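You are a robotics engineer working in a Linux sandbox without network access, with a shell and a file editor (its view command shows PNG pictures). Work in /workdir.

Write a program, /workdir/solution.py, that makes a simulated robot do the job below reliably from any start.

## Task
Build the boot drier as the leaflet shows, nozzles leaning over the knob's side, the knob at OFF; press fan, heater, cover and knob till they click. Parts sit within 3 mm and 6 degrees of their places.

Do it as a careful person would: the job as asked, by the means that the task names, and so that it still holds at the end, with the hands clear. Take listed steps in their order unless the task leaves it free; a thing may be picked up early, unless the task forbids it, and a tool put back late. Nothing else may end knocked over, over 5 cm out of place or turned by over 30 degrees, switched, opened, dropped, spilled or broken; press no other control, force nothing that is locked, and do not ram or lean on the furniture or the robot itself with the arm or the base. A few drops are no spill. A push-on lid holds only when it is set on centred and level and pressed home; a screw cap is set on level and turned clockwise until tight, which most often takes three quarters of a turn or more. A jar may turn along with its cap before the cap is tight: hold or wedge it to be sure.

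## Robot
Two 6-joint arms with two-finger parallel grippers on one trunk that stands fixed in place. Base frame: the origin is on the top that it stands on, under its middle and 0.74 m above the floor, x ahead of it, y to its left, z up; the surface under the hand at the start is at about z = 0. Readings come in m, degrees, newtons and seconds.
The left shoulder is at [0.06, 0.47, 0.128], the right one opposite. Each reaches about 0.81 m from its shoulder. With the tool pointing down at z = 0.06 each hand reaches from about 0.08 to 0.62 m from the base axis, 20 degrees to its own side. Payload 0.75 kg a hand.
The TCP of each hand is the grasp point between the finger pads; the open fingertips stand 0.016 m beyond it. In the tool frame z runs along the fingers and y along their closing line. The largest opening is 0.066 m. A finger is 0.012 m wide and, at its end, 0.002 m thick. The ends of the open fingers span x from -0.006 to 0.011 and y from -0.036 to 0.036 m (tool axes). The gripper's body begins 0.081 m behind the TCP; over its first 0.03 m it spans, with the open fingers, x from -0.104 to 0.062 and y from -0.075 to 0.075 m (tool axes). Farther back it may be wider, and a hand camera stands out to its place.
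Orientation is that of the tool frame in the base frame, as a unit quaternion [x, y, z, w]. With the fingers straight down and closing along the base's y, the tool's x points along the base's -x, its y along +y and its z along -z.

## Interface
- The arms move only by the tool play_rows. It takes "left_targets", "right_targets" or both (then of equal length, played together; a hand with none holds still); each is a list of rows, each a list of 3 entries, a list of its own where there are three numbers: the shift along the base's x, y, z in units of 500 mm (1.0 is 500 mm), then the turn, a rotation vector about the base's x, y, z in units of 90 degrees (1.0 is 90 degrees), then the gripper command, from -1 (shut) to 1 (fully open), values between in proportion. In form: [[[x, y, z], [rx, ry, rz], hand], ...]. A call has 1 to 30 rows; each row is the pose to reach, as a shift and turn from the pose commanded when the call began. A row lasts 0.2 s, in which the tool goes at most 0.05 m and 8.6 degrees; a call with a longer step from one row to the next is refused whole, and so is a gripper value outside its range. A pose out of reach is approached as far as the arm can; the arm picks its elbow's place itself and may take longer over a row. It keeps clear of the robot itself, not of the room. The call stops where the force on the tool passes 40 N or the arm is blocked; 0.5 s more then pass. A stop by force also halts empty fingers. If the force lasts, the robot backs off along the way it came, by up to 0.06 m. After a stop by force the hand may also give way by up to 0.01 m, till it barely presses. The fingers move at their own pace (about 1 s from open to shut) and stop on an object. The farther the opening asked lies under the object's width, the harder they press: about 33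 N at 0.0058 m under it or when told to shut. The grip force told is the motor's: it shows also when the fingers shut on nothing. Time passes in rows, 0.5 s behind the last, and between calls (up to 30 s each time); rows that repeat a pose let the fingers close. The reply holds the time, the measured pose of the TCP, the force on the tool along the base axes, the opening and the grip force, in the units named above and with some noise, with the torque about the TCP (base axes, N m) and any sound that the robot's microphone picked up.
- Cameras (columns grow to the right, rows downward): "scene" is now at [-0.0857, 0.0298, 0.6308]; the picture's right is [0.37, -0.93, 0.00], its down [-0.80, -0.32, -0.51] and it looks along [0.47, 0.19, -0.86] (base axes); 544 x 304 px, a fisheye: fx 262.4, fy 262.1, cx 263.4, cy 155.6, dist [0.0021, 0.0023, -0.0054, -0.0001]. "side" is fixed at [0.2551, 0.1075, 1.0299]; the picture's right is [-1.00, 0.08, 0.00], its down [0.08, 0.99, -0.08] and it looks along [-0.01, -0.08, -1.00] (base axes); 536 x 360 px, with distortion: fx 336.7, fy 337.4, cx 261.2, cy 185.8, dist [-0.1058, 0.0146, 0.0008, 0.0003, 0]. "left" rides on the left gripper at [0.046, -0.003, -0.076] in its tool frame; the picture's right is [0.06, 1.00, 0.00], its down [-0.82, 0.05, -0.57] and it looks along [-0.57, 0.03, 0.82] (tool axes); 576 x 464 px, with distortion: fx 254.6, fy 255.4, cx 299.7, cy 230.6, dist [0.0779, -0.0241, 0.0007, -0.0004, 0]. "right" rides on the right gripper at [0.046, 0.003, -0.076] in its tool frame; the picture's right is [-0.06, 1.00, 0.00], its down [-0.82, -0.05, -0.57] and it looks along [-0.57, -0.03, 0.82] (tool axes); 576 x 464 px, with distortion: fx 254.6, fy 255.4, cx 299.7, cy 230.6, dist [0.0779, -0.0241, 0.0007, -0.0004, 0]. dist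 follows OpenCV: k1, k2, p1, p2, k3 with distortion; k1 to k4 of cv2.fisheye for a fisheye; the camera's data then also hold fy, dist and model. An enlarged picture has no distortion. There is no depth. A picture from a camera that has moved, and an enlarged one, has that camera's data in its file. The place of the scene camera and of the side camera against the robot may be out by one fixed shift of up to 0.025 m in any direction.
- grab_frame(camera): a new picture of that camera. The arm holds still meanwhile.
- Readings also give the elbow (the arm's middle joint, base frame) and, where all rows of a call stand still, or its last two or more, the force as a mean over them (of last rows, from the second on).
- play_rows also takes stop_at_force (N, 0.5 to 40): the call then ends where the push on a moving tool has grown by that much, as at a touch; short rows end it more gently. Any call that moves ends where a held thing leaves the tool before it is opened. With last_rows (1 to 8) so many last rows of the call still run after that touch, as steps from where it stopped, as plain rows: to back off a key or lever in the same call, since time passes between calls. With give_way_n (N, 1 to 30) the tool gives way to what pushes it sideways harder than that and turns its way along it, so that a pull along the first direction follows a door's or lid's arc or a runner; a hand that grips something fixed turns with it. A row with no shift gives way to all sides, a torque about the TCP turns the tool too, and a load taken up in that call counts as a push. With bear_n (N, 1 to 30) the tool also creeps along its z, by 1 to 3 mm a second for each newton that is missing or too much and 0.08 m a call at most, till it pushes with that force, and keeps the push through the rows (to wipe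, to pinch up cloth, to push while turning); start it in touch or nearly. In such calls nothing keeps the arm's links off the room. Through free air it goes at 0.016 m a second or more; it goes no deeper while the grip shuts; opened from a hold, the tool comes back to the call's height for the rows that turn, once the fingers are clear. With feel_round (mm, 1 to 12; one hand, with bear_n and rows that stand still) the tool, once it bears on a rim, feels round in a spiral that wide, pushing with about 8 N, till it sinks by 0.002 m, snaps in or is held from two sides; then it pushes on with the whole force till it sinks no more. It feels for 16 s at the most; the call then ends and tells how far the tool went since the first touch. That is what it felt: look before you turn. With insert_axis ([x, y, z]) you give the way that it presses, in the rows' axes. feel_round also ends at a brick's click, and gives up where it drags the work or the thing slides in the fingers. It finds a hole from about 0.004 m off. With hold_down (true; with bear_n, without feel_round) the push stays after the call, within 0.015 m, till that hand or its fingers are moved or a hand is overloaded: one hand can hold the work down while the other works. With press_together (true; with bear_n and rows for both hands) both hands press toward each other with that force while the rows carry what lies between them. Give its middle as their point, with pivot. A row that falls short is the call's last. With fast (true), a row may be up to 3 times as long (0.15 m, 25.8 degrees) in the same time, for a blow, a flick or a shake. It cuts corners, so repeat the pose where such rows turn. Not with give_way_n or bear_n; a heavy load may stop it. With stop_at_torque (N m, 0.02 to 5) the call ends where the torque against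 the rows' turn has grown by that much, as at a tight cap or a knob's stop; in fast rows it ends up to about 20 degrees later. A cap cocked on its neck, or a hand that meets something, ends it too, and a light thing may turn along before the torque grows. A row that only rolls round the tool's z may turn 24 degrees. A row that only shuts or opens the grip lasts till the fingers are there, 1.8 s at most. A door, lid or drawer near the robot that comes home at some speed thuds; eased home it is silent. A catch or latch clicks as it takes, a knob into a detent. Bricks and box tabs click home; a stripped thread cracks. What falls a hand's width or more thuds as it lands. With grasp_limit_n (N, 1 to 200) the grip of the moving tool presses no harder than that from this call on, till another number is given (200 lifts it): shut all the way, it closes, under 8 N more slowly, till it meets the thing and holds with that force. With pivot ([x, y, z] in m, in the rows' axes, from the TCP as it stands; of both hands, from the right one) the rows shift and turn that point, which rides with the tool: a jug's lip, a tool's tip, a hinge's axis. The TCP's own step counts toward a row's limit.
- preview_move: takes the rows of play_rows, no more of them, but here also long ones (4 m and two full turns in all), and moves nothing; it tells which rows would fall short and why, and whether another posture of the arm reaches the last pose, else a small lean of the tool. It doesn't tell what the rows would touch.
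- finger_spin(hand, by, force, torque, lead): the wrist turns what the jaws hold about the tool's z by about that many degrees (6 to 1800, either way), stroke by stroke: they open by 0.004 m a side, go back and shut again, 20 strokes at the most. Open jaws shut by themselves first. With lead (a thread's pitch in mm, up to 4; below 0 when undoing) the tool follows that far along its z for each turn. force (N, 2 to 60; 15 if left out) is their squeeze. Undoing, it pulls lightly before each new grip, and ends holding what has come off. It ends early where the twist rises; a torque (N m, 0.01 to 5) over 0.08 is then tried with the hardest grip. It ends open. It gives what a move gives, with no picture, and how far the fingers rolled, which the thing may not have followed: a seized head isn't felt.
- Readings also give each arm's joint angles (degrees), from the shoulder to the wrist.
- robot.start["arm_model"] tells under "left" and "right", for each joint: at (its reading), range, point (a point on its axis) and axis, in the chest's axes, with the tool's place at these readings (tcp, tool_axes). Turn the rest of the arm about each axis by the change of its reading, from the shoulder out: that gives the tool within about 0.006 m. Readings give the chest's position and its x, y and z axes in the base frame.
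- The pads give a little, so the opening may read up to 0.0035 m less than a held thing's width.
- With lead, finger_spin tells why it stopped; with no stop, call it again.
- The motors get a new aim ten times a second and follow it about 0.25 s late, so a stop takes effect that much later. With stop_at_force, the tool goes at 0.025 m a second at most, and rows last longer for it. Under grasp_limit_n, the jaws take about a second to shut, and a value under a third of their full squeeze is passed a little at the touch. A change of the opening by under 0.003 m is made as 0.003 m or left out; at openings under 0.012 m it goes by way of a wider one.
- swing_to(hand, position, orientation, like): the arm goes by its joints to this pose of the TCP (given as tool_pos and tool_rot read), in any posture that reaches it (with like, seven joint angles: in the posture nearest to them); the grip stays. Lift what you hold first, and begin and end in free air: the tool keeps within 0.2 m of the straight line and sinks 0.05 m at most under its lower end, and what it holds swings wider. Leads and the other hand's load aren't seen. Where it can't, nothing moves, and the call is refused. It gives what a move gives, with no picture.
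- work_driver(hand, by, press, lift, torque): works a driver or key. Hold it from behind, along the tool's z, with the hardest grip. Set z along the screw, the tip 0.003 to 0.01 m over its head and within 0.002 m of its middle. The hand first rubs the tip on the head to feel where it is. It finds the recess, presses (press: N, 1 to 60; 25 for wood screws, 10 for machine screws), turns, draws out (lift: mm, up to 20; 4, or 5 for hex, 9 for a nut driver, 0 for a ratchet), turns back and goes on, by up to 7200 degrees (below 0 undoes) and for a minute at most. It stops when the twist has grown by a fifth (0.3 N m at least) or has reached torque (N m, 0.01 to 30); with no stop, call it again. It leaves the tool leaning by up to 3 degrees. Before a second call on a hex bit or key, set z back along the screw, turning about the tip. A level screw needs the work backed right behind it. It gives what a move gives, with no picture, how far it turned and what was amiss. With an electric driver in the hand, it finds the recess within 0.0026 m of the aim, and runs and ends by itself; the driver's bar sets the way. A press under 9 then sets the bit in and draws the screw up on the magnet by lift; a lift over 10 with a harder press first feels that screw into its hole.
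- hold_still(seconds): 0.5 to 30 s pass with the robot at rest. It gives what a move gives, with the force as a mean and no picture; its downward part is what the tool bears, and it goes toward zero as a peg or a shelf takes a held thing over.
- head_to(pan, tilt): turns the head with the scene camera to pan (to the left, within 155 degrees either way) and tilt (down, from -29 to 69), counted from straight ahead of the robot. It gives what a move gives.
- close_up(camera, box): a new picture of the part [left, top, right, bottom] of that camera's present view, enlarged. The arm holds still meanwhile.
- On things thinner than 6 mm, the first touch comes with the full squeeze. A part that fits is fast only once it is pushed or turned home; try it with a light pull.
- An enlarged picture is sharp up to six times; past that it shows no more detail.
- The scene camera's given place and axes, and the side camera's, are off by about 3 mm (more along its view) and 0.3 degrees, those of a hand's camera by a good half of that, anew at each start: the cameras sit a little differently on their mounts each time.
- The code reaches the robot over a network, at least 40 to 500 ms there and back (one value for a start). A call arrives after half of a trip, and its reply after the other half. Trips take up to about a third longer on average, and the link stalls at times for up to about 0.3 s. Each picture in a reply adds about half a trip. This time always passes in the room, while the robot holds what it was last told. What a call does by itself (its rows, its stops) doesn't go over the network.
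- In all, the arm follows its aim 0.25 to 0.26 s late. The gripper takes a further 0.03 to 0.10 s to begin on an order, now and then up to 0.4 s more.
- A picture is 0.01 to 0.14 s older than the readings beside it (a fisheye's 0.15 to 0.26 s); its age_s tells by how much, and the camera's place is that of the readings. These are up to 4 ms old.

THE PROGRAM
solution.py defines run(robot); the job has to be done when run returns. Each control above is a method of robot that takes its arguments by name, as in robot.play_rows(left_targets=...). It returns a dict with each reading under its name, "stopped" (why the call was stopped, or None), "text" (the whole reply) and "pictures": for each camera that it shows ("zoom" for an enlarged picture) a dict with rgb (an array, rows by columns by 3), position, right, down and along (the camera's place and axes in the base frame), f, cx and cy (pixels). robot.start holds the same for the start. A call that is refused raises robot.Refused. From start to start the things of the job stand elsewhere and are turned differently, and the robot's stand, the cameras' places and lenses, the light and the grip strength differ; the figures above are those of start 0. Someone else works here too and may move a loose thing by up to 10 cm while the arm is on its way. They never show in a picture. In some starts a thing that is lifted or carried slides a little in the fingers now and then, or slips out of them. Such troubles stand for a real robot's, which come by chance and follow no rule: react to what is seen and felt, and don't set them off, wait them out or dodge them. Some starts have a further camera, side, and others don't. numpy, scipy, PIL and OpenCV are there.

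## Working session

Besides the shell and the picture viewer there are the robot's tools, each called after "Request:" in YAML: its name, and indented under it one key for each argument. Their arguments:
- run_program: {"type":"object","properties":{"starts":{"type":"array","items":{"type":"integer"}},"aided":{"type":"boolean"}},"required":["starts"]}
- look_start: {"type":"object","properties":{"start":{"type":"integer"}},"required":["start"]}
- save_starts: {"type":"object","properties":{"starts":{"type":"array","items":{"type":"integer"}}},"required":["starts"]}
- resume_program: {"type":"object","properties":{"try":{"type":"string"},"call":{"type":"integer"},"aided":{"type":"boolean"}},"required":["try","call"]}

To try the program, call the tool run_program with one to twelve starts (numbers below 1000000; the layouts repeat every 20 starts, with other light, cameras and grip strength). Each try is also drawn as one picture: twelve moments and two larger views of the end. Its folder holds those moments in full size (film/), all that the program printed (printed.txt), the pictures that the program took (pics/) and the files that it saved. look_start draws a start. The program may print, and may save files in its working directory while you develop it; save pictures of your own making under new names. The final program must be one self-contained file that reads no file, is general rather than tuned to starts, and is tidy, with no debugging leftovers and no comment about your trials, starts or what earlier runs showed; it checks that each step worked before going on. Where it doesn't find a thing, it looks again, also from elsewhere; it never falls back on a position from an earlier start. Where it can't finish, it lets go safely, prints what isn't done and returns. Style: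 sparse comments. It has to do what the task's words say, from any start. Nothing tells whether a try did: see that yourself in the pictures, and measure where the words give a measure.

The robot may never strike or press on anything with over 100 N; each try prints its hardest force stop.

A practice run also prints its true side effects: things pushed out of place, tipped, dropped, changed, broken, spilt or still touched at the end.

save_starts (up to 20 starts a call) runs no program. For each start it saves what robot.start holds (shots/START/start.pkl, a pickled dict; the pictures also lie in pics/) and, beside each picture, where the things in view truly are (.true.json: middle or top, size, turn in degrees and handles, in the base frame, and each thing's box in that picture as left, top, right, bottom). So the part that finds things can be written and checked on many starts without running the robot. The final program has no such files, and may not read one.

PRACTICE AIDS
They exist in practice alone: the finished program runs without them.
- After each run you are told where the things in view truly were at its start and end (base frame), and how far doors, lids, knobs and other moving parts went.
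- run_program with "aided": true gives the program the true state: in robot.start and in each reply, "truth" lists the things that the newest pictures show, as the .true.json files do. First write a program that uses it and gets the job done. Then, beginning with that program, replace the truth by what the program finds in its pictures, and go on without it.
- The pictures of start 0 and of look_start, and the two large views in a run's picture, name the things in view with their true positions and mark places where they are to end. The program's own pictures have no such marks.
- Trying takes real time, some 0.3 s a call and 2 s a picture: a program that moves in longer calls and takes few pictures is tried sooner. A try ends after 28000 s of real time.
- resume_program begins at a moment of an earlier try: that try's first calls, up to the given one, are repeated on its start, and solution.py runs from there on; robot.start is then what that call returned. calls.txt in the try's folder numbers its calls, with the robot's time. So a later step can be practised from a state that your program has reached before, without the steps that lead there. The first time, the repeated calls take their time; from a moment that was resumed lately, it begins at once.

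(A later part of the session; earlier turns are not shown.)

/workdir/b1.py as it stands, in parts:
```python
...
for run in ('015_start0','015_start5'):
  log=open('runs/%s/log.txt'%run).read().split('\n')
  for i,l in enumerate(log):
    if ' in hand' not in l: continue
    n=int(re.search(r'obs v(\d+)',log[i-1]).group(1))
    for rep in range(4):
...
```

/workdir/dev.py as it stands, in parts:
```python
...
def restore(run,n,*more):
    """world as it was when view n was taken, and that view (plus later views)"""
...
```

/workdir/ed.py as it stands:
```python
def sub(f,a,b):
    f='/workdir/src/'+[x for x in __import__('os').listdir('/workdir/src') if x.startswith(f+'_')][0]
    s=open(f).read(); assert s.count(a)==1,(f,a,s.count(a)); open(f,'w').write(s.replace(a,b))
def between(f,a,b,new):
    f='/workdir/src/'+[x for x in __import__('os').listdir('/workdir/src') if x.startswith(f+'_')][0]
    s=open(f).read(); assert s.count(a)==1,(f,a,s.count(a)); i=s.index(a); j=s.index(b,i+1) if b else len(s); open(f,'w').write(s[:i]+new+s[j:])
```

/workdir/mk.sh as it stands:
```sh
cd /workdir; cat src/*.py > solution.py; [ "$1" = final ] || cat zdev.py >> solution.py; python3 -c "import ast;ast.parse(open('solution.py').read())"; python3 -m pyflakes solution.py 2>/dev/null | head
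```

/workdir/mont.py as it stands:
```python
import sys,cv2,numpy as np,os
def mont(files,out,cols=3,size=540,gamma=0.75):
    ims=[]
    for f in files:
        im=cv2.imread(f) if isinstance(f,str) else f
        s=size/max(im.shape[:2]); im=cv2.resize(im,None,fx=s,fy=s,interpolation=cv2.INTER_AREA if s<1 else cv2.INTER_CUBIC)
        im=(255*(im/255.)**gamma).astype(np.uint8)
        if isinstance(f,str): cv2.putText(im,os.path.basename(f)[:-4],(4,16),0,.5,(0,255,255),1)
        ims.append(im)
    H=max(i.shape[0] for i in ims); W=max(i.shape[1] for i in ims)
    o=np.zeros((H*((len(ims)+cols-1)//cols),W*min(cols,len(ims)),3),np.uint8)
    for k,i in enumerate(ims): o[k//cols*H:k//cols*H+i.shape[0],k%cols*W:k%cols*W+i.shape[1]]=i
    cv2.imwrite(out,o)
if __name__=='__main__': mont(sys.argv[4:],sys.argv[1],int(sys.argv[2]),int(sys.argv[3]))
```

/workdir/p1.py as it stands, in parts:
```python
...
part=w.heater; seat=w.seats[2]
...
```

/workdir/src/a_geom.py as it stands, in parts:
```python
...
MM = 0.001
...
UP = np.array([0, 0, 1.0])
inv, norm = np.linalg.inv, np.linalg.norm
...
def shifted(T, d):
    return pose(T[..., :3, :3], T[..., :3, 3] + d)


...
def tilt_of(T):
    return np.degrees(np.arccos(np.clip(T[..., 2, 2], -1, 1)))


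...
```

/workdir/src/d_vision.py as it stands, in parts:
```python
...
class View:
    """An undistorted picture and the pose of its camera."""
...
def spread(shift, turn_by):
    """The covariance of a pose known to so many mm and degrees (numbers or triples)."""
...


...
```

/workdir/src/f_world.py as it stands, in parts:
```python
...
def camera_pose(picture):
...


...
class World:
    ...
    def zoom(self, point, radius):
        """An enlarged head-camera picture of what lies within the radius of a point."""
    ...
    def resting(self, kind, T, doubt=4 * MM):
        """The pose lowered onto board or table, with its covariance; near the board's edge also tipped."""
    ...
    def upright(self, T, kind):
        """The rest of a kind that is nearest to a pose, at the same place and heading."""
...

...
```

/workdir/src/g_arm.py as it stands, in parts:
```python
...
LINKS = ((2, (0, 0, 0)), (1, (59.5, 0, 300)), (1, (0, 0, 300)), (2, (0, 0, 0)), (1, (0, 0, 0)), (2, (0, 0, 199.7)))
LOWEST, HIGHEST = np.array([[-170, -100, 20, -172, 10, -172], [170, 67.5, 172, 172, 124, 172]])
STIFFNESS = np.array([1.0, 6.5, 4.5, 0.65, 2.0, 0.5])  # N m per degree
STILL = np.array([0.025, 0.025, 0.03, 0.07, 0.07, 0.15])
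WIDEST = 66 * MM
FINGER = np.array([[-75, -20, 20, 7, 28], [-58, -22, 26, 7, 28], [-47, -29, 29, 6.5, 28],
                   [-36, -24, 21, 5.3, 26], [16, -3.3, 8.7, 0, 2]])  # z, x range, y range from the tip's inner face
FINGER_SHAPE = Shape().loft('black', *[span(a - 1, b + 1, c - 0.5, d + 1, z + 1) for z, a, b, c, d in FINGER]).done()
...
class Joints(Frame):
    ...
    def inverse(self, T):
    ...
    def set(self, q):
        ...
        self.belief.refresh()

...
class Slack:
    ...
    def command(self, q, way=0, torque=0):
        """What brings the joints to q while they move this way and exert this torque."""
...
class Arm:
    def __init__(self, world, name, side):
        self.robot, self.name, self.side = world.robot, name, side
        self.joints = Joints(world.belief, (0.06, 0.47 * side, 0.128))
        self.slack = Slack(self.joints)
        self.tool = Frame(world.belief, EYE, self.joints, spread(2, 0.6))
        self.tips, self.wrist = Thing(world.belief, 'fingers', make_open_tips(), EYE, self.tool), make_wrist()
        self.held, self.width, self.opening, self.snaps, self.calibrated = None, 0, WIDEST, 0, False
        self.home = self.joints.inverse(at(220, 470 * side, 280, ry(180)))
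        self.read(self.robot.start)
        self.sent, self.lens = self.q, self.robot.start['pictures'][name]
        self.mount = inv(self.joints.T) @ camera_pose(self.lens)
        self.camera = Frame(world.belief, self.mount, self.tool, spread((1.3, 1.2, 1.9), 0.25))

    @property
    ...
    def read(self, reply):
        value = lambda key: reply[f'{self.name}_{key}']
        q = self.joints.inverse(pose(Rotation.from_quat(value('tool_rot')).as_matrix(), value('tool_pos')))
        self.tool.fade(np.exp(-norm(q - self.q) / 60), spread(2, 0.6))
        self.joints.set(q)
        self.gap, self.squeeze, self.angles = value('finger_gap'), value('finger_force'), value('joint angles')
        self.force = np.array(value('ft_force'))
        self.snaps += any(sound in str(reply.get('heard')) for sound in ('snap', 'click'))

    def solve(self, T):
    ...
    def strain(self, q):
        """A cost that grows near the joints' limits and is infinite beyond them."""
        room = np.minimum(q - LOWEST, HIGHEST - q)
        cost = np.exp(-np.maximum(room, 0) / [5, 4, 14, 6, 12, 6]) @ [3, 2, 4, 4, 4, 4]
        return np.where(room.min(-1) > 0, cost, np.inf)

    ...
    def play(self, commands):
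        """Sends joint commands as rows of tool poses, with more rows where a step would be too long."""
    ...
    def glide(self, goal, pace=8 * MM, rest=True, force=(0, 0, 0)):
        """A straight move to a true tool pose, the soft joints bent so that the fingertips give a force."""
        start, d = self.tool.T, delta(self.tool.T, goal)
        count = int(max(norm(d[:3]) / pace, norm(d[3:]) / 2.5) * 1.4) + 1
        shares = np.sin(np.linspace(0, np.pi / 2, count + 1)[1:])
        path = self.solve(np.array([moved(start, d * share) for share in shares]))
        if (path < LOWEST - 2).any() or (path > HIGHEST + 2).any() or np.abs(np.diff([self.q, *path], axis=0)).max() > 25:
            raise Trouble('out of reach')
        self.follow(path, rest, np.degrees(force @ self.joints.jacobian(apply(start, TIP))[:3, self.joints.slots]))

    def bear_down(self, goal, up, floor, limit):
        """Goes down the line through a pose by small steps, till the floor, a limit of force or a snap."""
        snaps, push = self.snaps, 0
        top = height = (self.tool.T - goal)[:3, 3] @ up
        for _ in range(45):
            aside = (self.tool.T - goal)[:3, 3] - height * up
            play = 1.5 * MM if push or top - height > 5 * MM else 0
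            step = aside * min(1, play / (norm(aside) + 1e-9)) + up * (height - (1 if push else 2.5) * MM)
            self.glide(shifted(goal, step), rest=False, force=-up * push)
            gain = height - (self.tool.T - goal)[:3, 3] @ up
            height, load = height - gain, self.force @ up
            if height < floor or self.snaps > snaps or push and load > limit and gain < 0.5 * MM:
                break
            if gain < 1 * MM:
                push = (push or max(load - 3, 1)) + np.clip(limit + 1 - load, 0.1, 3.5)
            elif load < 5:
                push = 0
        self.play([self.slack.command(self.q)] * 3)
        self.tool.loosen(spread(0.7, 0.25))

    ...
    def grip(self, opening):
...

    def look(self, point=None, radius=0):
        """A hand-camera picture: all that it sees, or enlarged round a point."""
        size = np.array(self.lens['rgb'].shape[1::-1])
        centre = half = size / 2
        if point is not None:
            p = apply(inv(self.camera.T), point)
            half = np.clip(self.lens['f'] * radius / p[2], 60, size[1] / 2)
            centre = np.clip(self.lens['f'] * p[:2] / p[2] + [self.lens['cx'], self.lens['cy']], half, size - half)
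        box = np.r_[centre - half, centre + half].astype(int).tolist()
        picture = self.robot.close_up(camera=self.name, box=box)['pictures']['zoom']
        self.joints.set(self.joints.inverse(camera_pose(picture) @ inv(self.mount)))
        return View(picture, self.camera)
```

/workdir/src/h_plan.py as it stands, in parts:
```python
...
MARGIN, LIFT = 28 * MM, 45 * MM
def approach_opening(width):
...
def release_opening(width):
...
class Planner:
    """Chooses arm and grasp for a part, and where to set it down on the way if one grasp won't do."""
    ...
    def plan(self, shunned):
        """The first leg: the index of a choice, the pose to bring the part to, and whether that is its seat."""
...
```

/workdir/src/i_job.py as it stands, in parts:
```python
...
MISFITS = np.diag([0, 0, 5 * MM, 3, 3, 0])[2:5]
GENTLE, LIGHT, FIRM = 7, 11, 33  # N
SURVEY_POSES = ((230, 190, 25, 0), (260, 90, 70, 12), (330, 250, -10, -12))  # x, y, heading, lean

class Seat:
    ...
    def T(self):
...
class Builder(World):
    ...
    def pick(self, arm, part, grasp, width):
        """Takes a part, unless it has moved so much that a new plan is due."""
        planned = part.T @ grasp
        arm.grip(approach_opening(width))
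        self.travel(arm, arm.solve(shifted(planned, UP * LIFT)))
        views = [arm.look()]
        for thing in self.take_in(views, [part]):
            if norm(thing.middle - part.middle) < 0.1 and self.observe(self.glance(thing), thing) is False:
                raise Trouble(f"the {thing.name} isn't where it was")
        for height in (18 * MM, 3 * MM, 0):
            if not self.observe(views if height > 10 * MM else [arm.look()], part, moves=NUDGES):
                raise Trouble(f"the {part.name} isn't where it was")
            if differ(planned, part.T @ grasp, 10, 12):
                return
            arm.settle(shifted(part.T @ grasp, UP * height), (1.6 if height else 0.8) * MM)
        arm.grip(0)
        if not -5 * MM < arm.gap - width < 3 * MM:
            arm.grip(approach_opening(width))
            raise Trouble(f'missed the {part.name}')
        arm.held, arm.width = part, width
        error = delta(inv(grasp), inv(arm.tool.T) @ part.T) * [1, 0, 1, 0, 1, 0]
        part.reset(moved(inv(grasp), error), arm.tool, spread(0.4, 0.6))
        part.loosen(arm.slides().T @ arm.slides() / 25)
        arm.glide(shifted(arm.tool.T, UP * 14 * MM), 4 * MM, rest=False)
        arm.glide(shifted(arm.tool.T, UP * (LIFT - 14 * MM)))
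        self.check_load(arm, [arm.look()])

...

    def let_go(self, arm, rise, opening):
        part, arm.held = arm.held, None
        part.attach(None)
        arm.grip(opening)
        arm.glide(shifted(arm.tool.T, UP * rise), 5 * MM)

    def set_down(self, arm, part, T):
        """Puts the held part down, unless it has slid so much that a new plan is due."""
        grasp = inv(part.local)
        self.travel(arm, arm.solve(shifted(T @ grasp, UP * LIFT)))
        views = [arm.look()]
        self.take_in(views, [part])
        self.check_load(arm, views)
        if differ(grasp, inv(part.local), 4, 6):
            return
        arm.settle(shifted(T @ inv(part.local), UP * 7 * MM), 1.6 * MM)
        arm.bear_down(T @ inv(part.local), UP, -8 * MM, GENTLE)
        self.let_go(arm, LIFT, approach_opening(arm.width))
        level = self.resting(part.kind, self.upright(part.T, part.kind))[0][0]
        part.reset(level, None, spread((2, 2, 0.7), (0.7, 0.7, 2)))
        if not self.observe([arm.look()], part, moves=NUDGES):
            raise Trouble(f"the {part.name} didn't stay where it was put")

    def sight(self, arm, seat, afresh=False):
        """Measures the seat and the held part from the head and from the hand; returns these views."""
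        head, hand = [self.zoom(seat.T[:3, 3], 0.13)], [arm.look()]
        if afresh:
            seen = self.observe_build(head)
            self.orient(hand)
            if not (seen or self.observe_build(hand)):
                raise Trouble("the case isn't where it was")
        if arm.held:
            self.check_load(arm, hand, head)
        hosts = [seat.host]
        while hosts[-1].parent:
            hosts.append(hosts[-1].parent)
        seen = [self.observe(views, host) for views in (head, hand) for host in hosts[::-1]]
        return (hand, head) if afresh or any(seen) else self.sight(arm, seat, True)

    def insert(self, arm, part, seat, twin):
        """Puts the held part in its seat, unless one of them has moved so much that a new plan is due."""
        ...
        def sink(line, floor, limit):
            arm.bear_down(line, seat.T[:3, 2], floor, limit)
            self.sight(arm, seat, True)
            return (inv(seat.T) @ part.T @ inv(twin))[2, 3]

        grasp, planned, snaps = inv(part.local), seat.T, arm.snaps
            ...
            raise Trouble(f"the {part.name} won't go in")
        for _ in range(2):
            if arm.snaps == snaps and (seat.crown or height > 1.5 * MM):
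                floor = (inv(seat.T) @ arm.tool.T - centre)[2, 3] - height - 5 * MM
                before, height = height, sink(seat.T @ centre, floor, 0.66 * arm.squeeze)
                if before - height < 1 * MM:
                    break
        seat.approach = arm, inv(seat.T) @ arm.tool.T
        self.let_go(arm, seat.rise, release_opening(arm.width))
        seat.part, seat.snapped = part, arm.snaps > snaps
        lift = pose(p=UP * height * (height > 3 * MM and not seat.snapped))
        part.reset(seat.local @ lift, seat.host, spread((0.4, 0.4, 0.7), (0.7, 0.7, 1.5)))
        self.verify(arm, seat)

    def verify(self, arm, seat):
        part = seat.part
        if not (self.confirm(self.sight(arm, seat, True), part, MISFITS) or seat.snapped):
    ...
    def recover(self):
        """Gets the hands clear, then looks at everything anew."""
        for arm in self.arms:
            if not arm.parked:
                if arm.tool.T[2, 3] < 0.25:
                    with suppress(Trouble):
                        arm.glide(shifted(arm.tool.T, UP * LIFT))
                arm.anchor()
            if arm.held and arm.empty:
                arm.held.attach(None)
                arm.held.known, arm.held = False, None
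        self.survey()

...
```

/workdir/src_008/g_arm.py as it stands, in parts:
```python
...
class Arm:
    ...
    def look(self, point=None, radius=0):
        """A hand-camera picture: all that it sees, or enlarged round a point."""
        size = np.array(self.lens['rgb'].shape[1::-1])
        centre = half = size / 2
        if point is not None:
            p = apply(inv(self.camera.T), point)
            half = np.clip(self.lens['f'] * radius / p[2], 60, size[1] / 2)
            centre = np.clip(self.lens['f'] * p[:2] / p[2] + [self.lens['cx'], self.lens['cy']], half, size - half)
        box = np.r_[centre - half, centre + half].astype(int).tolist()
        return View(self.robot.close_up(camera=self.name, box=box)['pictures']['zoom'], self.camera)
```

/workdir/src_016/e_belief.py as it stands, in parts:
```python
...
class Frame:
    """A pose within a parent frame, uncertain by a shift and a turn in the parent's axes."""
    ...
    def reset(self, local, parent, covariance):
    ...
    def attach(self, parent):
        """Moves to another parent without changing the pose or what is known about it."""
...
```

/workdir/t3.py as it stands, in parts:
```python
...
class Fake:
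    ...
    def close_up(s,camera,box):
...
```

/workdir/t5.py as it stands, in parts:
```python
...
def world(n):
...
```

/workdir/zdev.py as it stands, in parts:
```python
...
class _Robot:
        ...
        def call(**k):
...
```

```bash
cd /workdir && cat src/e_belief.py zdev.py dev.py
```

```text
# ---------------------------------------------------------------- what is believed about poses

class Belief:
    """A Kalman filter over the error terms of all frames."""

    def __init__(self):
        self.frames, self.P = [], np.zeros((0, 0))

    def add(self, frame):
        self.frames.append(frame)
        self.P = np.pad(self.P, (0, 6))
        return slice(len(self.P) - 6, len(self.P))

    def between(self, a, b, point):
        H = a.jacobian(point) - b.jacobian(point)
        return H, H @ self.P @ H.T

    def absorb(self, H, before, change, after):
        gain = self.P @ H.T @ inv(before)
        self.P = self.P - gain @ (before - after) @ gain.T
        self.P = (self.P + self.P.T) / 2
        for frame in self.frames:
            frame.correct(gain[frame.slots] @ change)
        self.refresh()

    def refresh(self):
        for frame in self.frames:
            frame.cached = None


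class Frame:
    """A pose within a parent frame, uncertain by a shift and a turn in the parent's axes."""

    def __init__(self, belief, local=EYE, parent=None, covariance=0):
        self.belief, self.slots = belief, belief.add(self)
        self.reset(local, parent, covariance)

    @property
    def base(self):
        return self.parent.T if self.parent else EYE

    @property
    def T(self):
        if self.cached is None:
            self.cached = self.base @ self.local
        return self.cached

    def reset(self, local, parent, covariance):
        self.local, self.parent = local, parent
        self.belief.P[self.slots] = self.belief.P[:, self.slots] = 0
        self.loosen(covariance)
        self.belief.refresh()

    def loosen(self, covariance):
        self.belief.P[self.slots, self.slots] += covariance

    def fade(self, share, covariance):
        """Keeps a share of the error that was learnt; the rest is drawn anew from the covariance."""
        self.local = moved(EYE, share * delta(EYE, self.local))
        self.belief.P[self.slots] *= share
        self.belief.P[:, self.slots] *= share
        self.loosen((1 - share ** 2) * covariance)

    def correct(self, d):
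        self.local = moved(self.local, d)

    def jacobian(self, point):
        J = self.parent.jacobian(point) if self.parent else np.zeros((6, len(self.belief.P)))
        R, own = self.base[:3, :3], J[:, self.slots]
        own[:3, :3] = own[3:, 3:] = R
        own[:3, 3:] = np.radians(np.cross(R.T, point - self.T[:3, 3]).T)
        return J

    def attach(self, parent):
        """Moves to another parent without changing the pose or what is known about it."""
        T, F = self.T, np.eye(len(self.belief.P))
        J = self.jacobian(T[:3, 3]) - (parent.jacobian(T[:3, 3]) if parent else 0)
        self.parent = parent
        self.local = inv(self.base) @ T
        F[self.slots] = np.kron(np.eye(2), self.base[:3, :3].T) @ J
        self.belief.P = F @ self.belief.P @ F.T


class Thing(Frame):
    def __init__(self, belief, name, kind, local=None, parent=None, covariance=0):
        super().__init__(belief, EYE if local is None else local, parent, covariance)
        self.name, self.kind, self.known = name, kind, local is not None

    @property
    def middle(self):
        return apply(self.T, self.kind.shape.middle)


# ================================================================ DEV ONLY
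import time as _time, traceback as _tb, json as _json
np.set_printoptions(precision=1, suppress=True, linewidth=200)
_U = np.array([1e3, 1e3, 1e3, 1, 1, 1]); _S = dict(calls=0, pics=0, clock=0, t0=_time.time(), f=None, views=[], truth=None)
def L(*a):
    if _S['f'] is None: _S['f'] = open('log.txt', 'w')
    print('%d %.0f' % (_S['calls'], _S['clock']), *a, file=_S['f'], flush=True)
class _Robot:
    def __init__(s, r): s.r, s.start, s.Refused = r, r.start, r.Refused
    def __getattr__(s, n):
        def call(**k):
            rep = getattr(s.r, n)(**k); _S['calls'] += 1; _S['clock'] = rep.get('clock', _S['clock'])
            extra = [l for l in rep['text'].split('\n') if l.split(':')[0] not in rep and 'joints allow' not in l] if n == 'play_rows' else []
            if extra or rep.get('stopped') or rep.get('heard'): L('TEXT', n, extra, rep.get('stopped'), rep.get('heard'))
            if rep.get('truth'): _S['truth'] = rep['truth']
            return rep
        return call
def _wrap(cls, name, before=None, after=None):
    f = getattr(cls, name)
    def g(s, *a, **k):
        c = before(s, *a, **k) if before else None
        r = f(s, *a, **k)
        if after: after(s, r, c, *a, **k)
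        return r
    setattr(cls, name, g)
def _view(s, r, c, pic, frame):
    _S['pics'] += 1; s.n = _S['pics']; s.im = None
    w = _S['w']; fr = w.belief.frames; ix = lambda x: None if x is None else fr.index(x)
    snap = dict(P=w.belief.P.astype(np.float64), frames=[(f.local, ix(f.parent), getattr(f, 'known', None)) for f in fr], balance=w.balance, table=PAINT['table'],
        arms=[(a.q, a.joints.offsets, a.gap, a.width, ix(a.held), a.mount, a.opening) for a in w.arms], seats=[(ix(x.part), x.snapped, x.jammed) for x in w.seats], lens={k: v for k, v in w.lens.items() if k != 'rgb'},
        pic=dict(f=pic['f'], cx=pic['cx'], cy=pic['cy'], jpg=cv2.imencode('.jpg', pic['rgb'], [1, 98, cv2.IMWRITE_JPEG_SAMPLING_FACTOR, 0x111111])[1].tobytes()), frame=ix(frame))
    with open('snaps.bin', 'ab') as f: _pk.dump(_zl.compress(_pk.dumps(snap)), f)
import pickle as _pk, zlib as _zl
_wrap(Builder, '__init__', lambda s, r: _S.__setitem__('w', s))
_wrap(View, '__init__', after=_view)
_F = []
def _fit(s, r, c, *a, **k):
    if len(a) == 6 and len(a[5]) == 5 and a[5][-1] == 1.5: _S['k'] = len(_F)
    _F.append(s)
_wrap(Fit, '__init__', after=_fit); _wrap(Belief, 'absorb', lambda s, H, b, c, a: _S.__setitem__('cov', a))
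def _draw(view, shape, T, others, ok):
    if view.im is None: view.im = cv2.resize(view.rgb[:, :, ::-1], None, fx=1.5, fy=1.5, interpolation=cv2.INTER_CUBIC)
    o = Outline(view, shape, T, others, 300)
    if len(o.points) > 1:
        uv, n = o.project(T); off, rate = o.match(T, 2)
        for p, of, r in zip(uv, off, rate):
            cv2.circle(view.im, tuple(np.round(((p + .5) * 1.5 - .5) * 8).astype(int).tolist()), 8, (0, 0, 255) if not ok else (0, 255, 0) if abs(of) < 1.2 and r > .25 else (255, 0, 255), -1, cv2.LINE_AA, 3)
    cv2.imwrite('v%03d.jpg' % view.n, view.im)
def _obs(s, r, T0, views, t, *a, **k):
    if r is None: return
    f = _F[_S['k']] if not r else next(f for f in _F[::-1] if f.__dict__.get('covariance') is _S['cov'])
    L('   obs v%d' % views[0].n, t.name + '+' * bool(k.get('company')), r, '%.2f' % f.score, f.seen, delta(T0, f.T) * _U, ('JUMP from %.2f' % _F[_S['k']].score) if r and len(k.get('moves', ())) and f is _F[-1] and len(_F) > 7 + _S['k'] else '')
    if not (r and k.get('company')): _draw(views[0], merge([(x.kind.shape, x.T) for x in (t, *k.get('company', ()))]), EYE, s.around(t, *k.get('company', ())), r)
_wrap(World, 'observe', lambda s, views, t, *a, **k: (_F.clear(), t.T)[1], _obs)
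def _gl(s, r, c, goal, *a, **k):
    L('  glide', s.name[0], c * _U, 'err', delta(goal, s.tool.T) * _U, 'F', s.force, '' if k.get('rest', True) else 'push %.0f' % norm(k.get('force', 0)))
_wrap(Arm, 'glide', lambda s, goal, *a, **k: delta(s.tool.T, goal), _gl)
_wrap(Arm, 'swing', after=lambda s, r, c, cs: L('  swing', s.name[0], len(cs), s.q, 'err', s.q - cs[-1]))
_wrap(Arm, 'grip', after=lambda s, r, c, o: L('  grip %.0f -> %.1f' % (o * 1e3, s.gap * 1e3), s.force))
_wrap(Builder, 'pick', lambda s, arm, p, g, w: L('PICK', arm.name, p.name, '%.0f' % (w * 1e3), 'lean %.0f' % (180 - tilt_of(p.T @ g)), p.middle * 1e3, 'tilt %.0f' % tilt_of(p.T)),
      lambda s, r, c, arm, p, g, w: L(' in hand', arm.held and delta(inv(g), p.local) * _U))
_wrap(Builder, 'set_down', lambda s, arm, p, T: L('SET', p.name, T[:3, 3] * 1e3))
def _rel(arm, seat):
    return min((delta(t, inv(seat.T) @ arm.held.T) * _U for t in arm.held.kind.twins), key=lambda d: norm(d[3:])) if arm.held and arm.held in seat.parts else ''
_wrap(Builder, 'sight', after=lambda s, r, c, arm, seat, *a: (_S.__setitem__('seat', seat), L(' sight', _rel(arm, seat))))
_wrap(Builder, 'calibrate', after=lambda s, r, c, arm: L('CAL', arm.name, arm.joints.offsets))
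_wrap(Builder, 'survey', after=lambda s, r, c: L('SURVEY', [t.name for t in s.things if not t.known]))
_wrap(Trouble, '__init__', lambda s, *a: L('TROUBLE', a))
def _ver(s, r, c, arm, seat):
    p = seat.part; L('SEATED', p.name, 'snap', seat.snapped, 'done', seat.done, delta(seat.local, p.local) * _U)
    _S.setdefault('sum', []).append('%s%s' % (p.name[:3], '' if seat.done else '?'))
_wrap(Builder, 'verify', after=_ver)
_wrap(Builder, 'insert', lambda s, arm, p, seat, T: L('INSERT', p.name, 'lean %.0f' % (180 - tilt_of(seat.T @ T @ inv(p.local)))))
_wrap(Builder, 'press', lambda s, seat: (L('PRESS'), _S.setdefault('sum', []).append('+')))
_wrap(Arm, 'bear_down', lambda s, *a: L(' bear', a[-1]))
_wrap(Builder, 'stand_down', lambda s: [L('END', x.part.name, delta(x.local, x.part.local) * _U) for x in s.seats if x.part])
_run = run
def run(robot):
    try: _run(_Robot(robot))
    except Exception: L(_tb.format_exc()); print(_tb.format_exc()[-500:])
    print(' '.join(_S.get('sum', [])), 'calls', _S['calls'], 'pics', _S['pics'], 'sim %.0f real %.0f' % (_S['clock'], _time.time() - _S['t0']))
import glob,pickle,time,sys,os
for f in sorted(glob.glob('/workdir/src/*.py')): exec(compile(open(f).read(),f,'exec'))
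from mont import mont
np.set_printoptions(precision=2,suppress=True,linewidth=180)
def camof(p):
    u,_,v=np.linalg.svd(np.c_[p['right'],p['down'],p['along']]); return pose(u@v,p['position'])
def draw(view,shape,T,others=(),s=2,img=None,col=None):
    im=cv2.resize(view.rgb[:,:,::-1],None,fx=s,fy=s,interpolation=cv2.INTER_CUBIC) if img is None else img
    o=Outline(view,shape,T,others,700)
    if len(o.points)<2: return im
    uv,n=o.project(T); off,rate=o.match(T,2)
    for p,of,r in zip(uv,off,rate):
        cv2.circle(im,tuple(np.round(((p+.5)*s-.5)*8).astype(int).tolist()),int(6*s),col or((0,255,0) if abs(of)<1.2 and r>.25 else (255,0,255)),-1,cv2.LINE_AA,3)
    return im
U=np.array([1e3,1e3,1e3,1,1,1])
import json
def truth(start):
    best=[]
    for c in('side','scene'):
        t=json.load(open('/workdir/shots/%d/pics/000_%s.true.json'%(start%20,c)))['things']
        best+=[x for x in t if not any(x['name']==y['name'] and x['centre']==y['centre'] for y in best)]
    return best
import zlib
_SN={}
class _R:
    start=pickle.load(open('/workdir/shots/0/start.pkl','rb'))
def snaps(run):
    if run not in _SN:
        f=open(glob.glob('/workdir/runs/%s/snaps.bin'%run)[0],'rb'); _SN[run]=out=[]
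        try:
            while 1: out.append(pickle.load(f))
        except EOFError: pass
    return _SN[run]
def restore(run,n,*more):
    """world as it was when view n was taken, and that view (plus later views)"""
    w=Builder(_R); fr=w.belief.frames; get=lambda n: pickle.loads(zlib.decompress(snaps(run)[n-1])); s=get(n); at_=lambda i: None if i is None else fr[i]
    w.belief.P=s['P']; w.balance=s['balance']; PAINT['table']=s['table']; w.lens=dict(s['lens'],rgb=_R.start['pictures']['scene']['rgb'])
    for f,(local,parent,known) in zip(fr,s['frames']):
        f.local,f.parent=local,at_(parent)
        if known is not None: f.known=known
    for a,(q,off,gap,width,held,mount,opening) in zip(w.arms,s['arms']):
        a.joints.offsets=off; a.joints.set(q); a.gap,a.width,a.held,a.mount,a.opening=gap,width,at_(held),mount,opening
    for x,(p,sn,j) in zip(w.seats,s['seats']): x.part,x.snapped,x.jammed=at_(p),sn,j
    w.belief.refresh(); vs=[]
    for k in (n,*more):
        s=get(k); vs.append(View(dict(s['pic'],rgb=cv2.imdecode(np.frombuffer(s['pic']['jpg'],np.uint8),1)),fr[s['frame']]))
    return (w,*vs)
```

```bash
cd /workdir && grep -h TEXT runs/019_start*/log.txt | cut -d' ' -f3- | cut -c1-200 | sort | uniq -c | sort -rn | head; grep -n -B12 -A8 "pop" runs/019_start10/log.txt | cut -c1-200
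```

```text
     49 TEXT play_rows [] None snap
      1 TEXT play_rows [] stopped in row 7 (left hand): the held thing left the tool; the commanded pose is now the measured one None
      1 TEXT play_rows [] stopped in row 3 (right hand): the force on the tool passed its limit at 40 N (the readings are from after the stop); the commanded pose is now the measured one None
      1 TEXT play_rows [] None pop
926-570 958    obs v195 case True 0.66 133 [ 0.  -0.3 -0.3  0.   0.  -0. ] 
927-570 958  sight [-0.8 -0.3 -1.2 -0.3 -0.4 -1. ]
928-570 958  bear 22.044
929-571 961   glide l [ 0.1 -1.  -2.5  0.4 -0.8  0.5] err [ 0.1 -0.   3.7 -0.4  0.  -0. ] F [-2.3  6.2  2.5] push 0
930-572 962   glide l [ 0.   0.  -1.   0.4 -0.   0. ] err [-0.2  0.   1.  -0.3  0.1  0.1] F [-1.4  5.2  4.3] push 5
931-573 963   glide l [ 0.   0.  -1.   0.3 -0.1 -0.1] err [-0.1  0.   0.9 -0.2  0.2  0.1] F [ 0.2 -0.1  8.2] push 8
932-574 965   glide l [ 0.   0.  -1.   0.2 -0.2 -0.1] err [-0.  -0.   0.9 -0.2  0.2  0.1] F [-0.4  0.5 10.1] push 12
933-575 966   glide l [ 0.   0.  -1.   0.2 -0.2 -0.1] err [ 0.   0.1  0.9 -0.2  0.3  0.2] F [-1.4  1.1 13.4] push 15
934-576 967   glide l [ 0.   0.  -1.   0.2 -0.3 -0.2] err [ 0.1  0.2  0.9 -0.1  0.4  0.3] F [ 0.4 -1.8 18.2] push 19
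935-577 968   glide l [ 0.   0.  -1.   0.1 -0.4 -0.3] err [ 0.1  0.4  1.1 -0.2  0.7  0.4] F [ 3.1 -7.  16.1] push 22
936-578 970 TEXT play_rows [] None snap
937-578 970   glide l [ 0.   0.  -1.   0.2 -0.7 -0.4] err [ 0.1  0.1  0.3 -0.5  0.7  0.2] F [ 3.9 -9.1 22.9] push 26
938:579 971 TEXT play_rows [] None pop
939-581 971    obs v196 case+ True 0.47 12 [ 0.2  0.3 -0.  -0.1  0.   0.1] 
940-581 971    obs v197 board+ True 0.65 121 [ 0.4  0.6  0.3 -0.1  0.1  0. ] 
941-581 971    obs v197 knob True 0.77 248 [ 0.1 -0.1 -0.2  0.  -0.1 -0.2] 
942-581 971    obs v196 case True 0.48 35 [ 0.5  0.2 -0.3 -0.   0.  -0. ] 
943-581 971    obs v197 case True 0.73 186 [-0.1 -0.   0.4  0.   0.2 -0.2] 
944-581 971  sight [ 0.2 -0.3 -0.7  0.  -0.9 -0.6]
945-582 974   grip 39 -> 39.0 [ 0.  -0.5 -0.7]
946-583 977   glide l [ 0.  0. 31.  0.  0.  0.] err [ 0.8  0.5 -1.3  0.1  0.1 -0.1] F [ 0.2 -1.8 -0.5] 
```

```bash
cd /workdir && cp -r src src_019 && cat > /tmp/e1.py <<'EOF'
import sys; sys.path.insert(0,'/workdir')
from ed import *
sub('g',"""        self.snaps += any(sound in str(reply.get('heard')) for sound in ('snap', 'click'))
""","""        heard = str(reply.get('heard'))
        self.snaps += heard.count('snap') - heard.count('pop')
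""")
sub('g',"""        picture = self.robot.close_up(camera=self.name, box=box)['pictures']['zoom']
        self.joints.set(self.joints.inverse(camera_pose(picture) @ inv(self.mount)))
        return View(picture, self.camera)""","""        return View(self.robot.close_up(camera=self.name, box=box)['pictures']['zoom'], self.camera)""")
sub('g','''        """A hand-camera picture: all that it sees, or enlarged round a point."""
''','''        """A hand-camera picture, once the arm has come to rest: all that it sees, or enlarged round a point."""
        self.call(self.robot.hold_still, seconds=0.5)
''')
sub('g',"""        self.mount = inv(self.joints.T) @ camera_pose(self.lens)
        self.camera = Frame(world.belief, self.mount, self.tool, spread((1.3, 1.2, 1.9), 0.25))
""","""        mount = inv(self.joints.T) @ camera_pose(self.lens)
        self.camera = Frame(world.belief, mount, self.tool, spread((1.3, 1.2, 1.9), 0.25))
""")
sub('g',"""        self.play([self.slack.command(self.q)] * 3)
        self.tool.loosen""","""        self.glide(self.tool.T, rest=False, force=-up * HOLDING * (self.snaps > snaps))
        self.tool.loosen""")
sub('g',"WIDEST = 66 * MM\n","WIDEST = 66 * MM\nGENTLE, HOLDING, LIGHT, FIRM = 7, 8, 11, 33  # N\n")
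sub('i',"GENTLE, LIGHT, FIRM = 7, 11, 33  # N\n","")
sub('g',"[[-170, -100, 20, -172, 10, -172], [170, 67.5, 172, 172, 124, 172]])\n","[[-170, -100, 27, -172, 10, -172], [170, 67.5, 172, 172, 124, 172]])\nLEEWAY = np.array([2, 2, 15, 2, 2, 2])\n")
sub('g',"""        if (path < LOWEST - 2).any() or (path > HIGHEST + 2).any() or np.abs(np.diff([self.q, *path], axis=0)).max() > 25:
""","""        leap = np.abs(np.diff([self.q, *path], axis=0)).max()
        if (path < LOWEST - LEEWAY).any() or (path > HIGHEST + 2).any() or leap > 25:
""")
sub('g',"[5, 4, 14, 6, 12, 6]) @ [3, 2, 4, 4, 4, 4]","[5, 4, 12, 6, 12, 6]) @ [3, 2, 3.5, 4, 4, 4]")
sub('i',"""        head, hand = [self.zoom(seat.T[:3, 3], 0.13)], [arm.look()]
""","""        hand, head = [arm.look()], [self.zoom(seat.T[:3, 3], 0.13)]
""")
sub('i',"""    def let_go(self, arm, rise, opening):
        part, arm.held = arm.held, None
        part.attach(None)
        arm.grip(opening)
        arm.glide(shifted(arm.tool.T, UP * rise), 5 * MM)

""","")
sub('g',"""    def look(self, point""","""    def let_go(self, opening):
        self.held.attach(None)
        self.held = None
        self.grip(opening)

    def rise(self, height, pace=5 * MM, rest=True):
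        self.glide(shifted(self.tool.T, UP * height), pace, rest)

    def look(self, point""")
sub('i',"""        self.let_go(arm, LIFT, approach_opening(arm.width))
        level = self.resting(part.kind, self.upright(part.T, part.kind))[0][0]
        part.reset(level, None, spread((2, 2, 0.7), (0.7, 0.7, 2)))
""","""        arm.let_go(approach_opening(arm.width))
        level = self.resting(part.kind, self.upright(part.T, part.kind))[0][0]
        part.reset(level, None, spread((2, 2, 0.7), (0.7, 0.7, 2)))
        arm.rise(LIFT)
""")
sub('i',"""        arm.glide(shifted(arm.tool.T, UP * 14 * MM), 4 * MM, rest=False)
        arm.glide(shifted(arm.tool.T, UP * (LIFT - 14 * MM)))
""","""        arm.rise(14 * MM, 4 * MM, rest=False)
        arm.rise(LIFT - 14 * MM, 8 * MM)
""")
sub('i',"""                        arm.glide(shifted(arm.tool.T, UP * LIFT))
""","""                        arm.rise(LIFT)
""")
sub('i',"""            arm.bear_down(line, seat.T[:3, 2], floor, limit)
            self.sight""","""            arm.bear_down(line, seat.T[:3, 2], floor, limit)
            if arm.snaps > snaps:
                return 0
            self.sight""")
sub('i',"""        self.let_go(arm, seat.rise, release_opening(arm.width))
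""","""        arm.let_go(release_opening(arm.width))
""")
sub('i',"""(0.7, 0.7, 1.5)))
        self.verify(arm, seat)
""","""(0.7, 0.7, 1.5)))
        arm.rise(seat.rise)
        seat.snapped = arm.snaps > snaps
        self.verify(arm, seat)
""")
EOF
python3 /tmp/e1.py && sed -i 's/a.mount, a.opening/None, a.opening/' zdev.py && bash mk.sh && cat p1.py
```

```text
exec(open('dev.py').read())
w,v=restore('016_start11',62)
part=w.heater; seat=w.seats[2]
print(part.T, w.case.T, tilt_of(w.case.T))
P=Planner(w,part,seat)
c=P.reach(part.T[None],LIFT,40)[0]
ks=np.flatnonzero(np.isfinite(c)); print(len(ks),'reach')
ok=[(k,P.choices[k][0].name,P.choices[k][2],round(c[k],1),round(P.crowding(part.T,k,approach_opening,LIFT),1)) for k in ks]
ok=[o for o in ok if np.isfinite(o[-1])]; print(len(ok),ok[:30])
for tw in part.kind.twins:
    T=seat.T@tw; c=P.reach(T[None],seat.rise,22)[0]; ks=np.flatnonzero(np.isfinite(c))
    ok=[(k,P.choices[k][0].name,P.choices[k][2],round(c[k],1),round(P.crowding(T,k,release_opening,seat.rise),1)) for k in ks]
    ok=[o for o in ok if np.isfinite(o[-1])]; print(len(ks),len(ok),ok[:30])
for r in ([],part.kind.rests[:1],part.kind.rests):
    t=time.time(); print(P.search(r,[]),time.time()-t)
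```

```bash
cd /workdir && ls runs | tr '\n' ' ' | cut -c1-2500; cat > p6.py <<'EOF'
exec(open('dev.py').read())
import re
def sim(run):
    log=open('runs/%s/log.txt'%run).read()
    i=log.index('PICK'); n=int(re.findall(r'obs v(\d+)',log[:i])[-1])
    w,v=restore(run,n); out=[]
    for seat in w.seats:
        part=min([p for p in seat.parts if p.parent is None],key=lambda p: norm(p.middle-seat.T[:3,3])+0.3*(tilt_of(p.T)>45))
        legs=0
        try:
            while 1:
                k,T,final=Planner(w,part,seat).plan([]); legs+=1
                if final or legs>5: break
                part.reset(T,None,0)
        except Trouble as e: legs='X'
        part.reset(seat.local,seat.host,0); seat.part=part; out.append(str(legs))
    return ''.join(out)
for run in sys.argv[1:]:
    r=[]
    for low in (20,27):
        LOWEST[2]=low; r.append(sim(run))
    print(run,*r,flush=True)
EOF
(timeout 560 python3 p6.py 019_start{0,1,10,11,12,13,14,15} > /tmp/a.txt 2>&1 &  timeout 560 python3 p6.py 019_start{16,17,18,19} 016_start{2,4,7,8,9} > /tmp/b.txt 2>&1; wait); cat /tmp/a.txt /tmp/b.txt
```

```text
002_start13 003_start13 004_start10 005_start6 006_start6 007_start20 007_start21 007_start22 007_start27 007_start29 007_start30 007_start31 007_start32 007_start33 007_start34 008_start0 008_start3 009_start3 009_start5 010_start3 011_start0 012_start0 012_start3 013_start0 013_start3 013_start5 013_start6 014_start0 014_start3 015_start0 015_start3 015_start5 015_start6 016_start1 016_start10 016_start11 016_start2 016_start4 016_start7 016_start8 016_start9 017_start1 018_start1 019_start0 019_start1 019_start10 019_start11 019_start12 019_start13 019_start14 019_start15 019_start16 019_start17 019_start18 019_start19 
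019_start0 112111112 112111112
019_start1 112111111 112111111
019_start10 111111121 111111121
019_start11 113111111 113111111
019_start12 113111111 113111111
019_start13 113111111 113111111
019_start14 113112111 113112111
019_start15 112111112 112111112
019_start16 112111111 112111111
019_start17 112111111 112111111
019_start18 113111111 113111111
019_start19 112112112 112112112
016_start2 112111111 112111111
016_start4 111111112 111111112
016_start7 111112111 111112111
016_start8 112111112 112111112
016_start9 113111111 113111111
```

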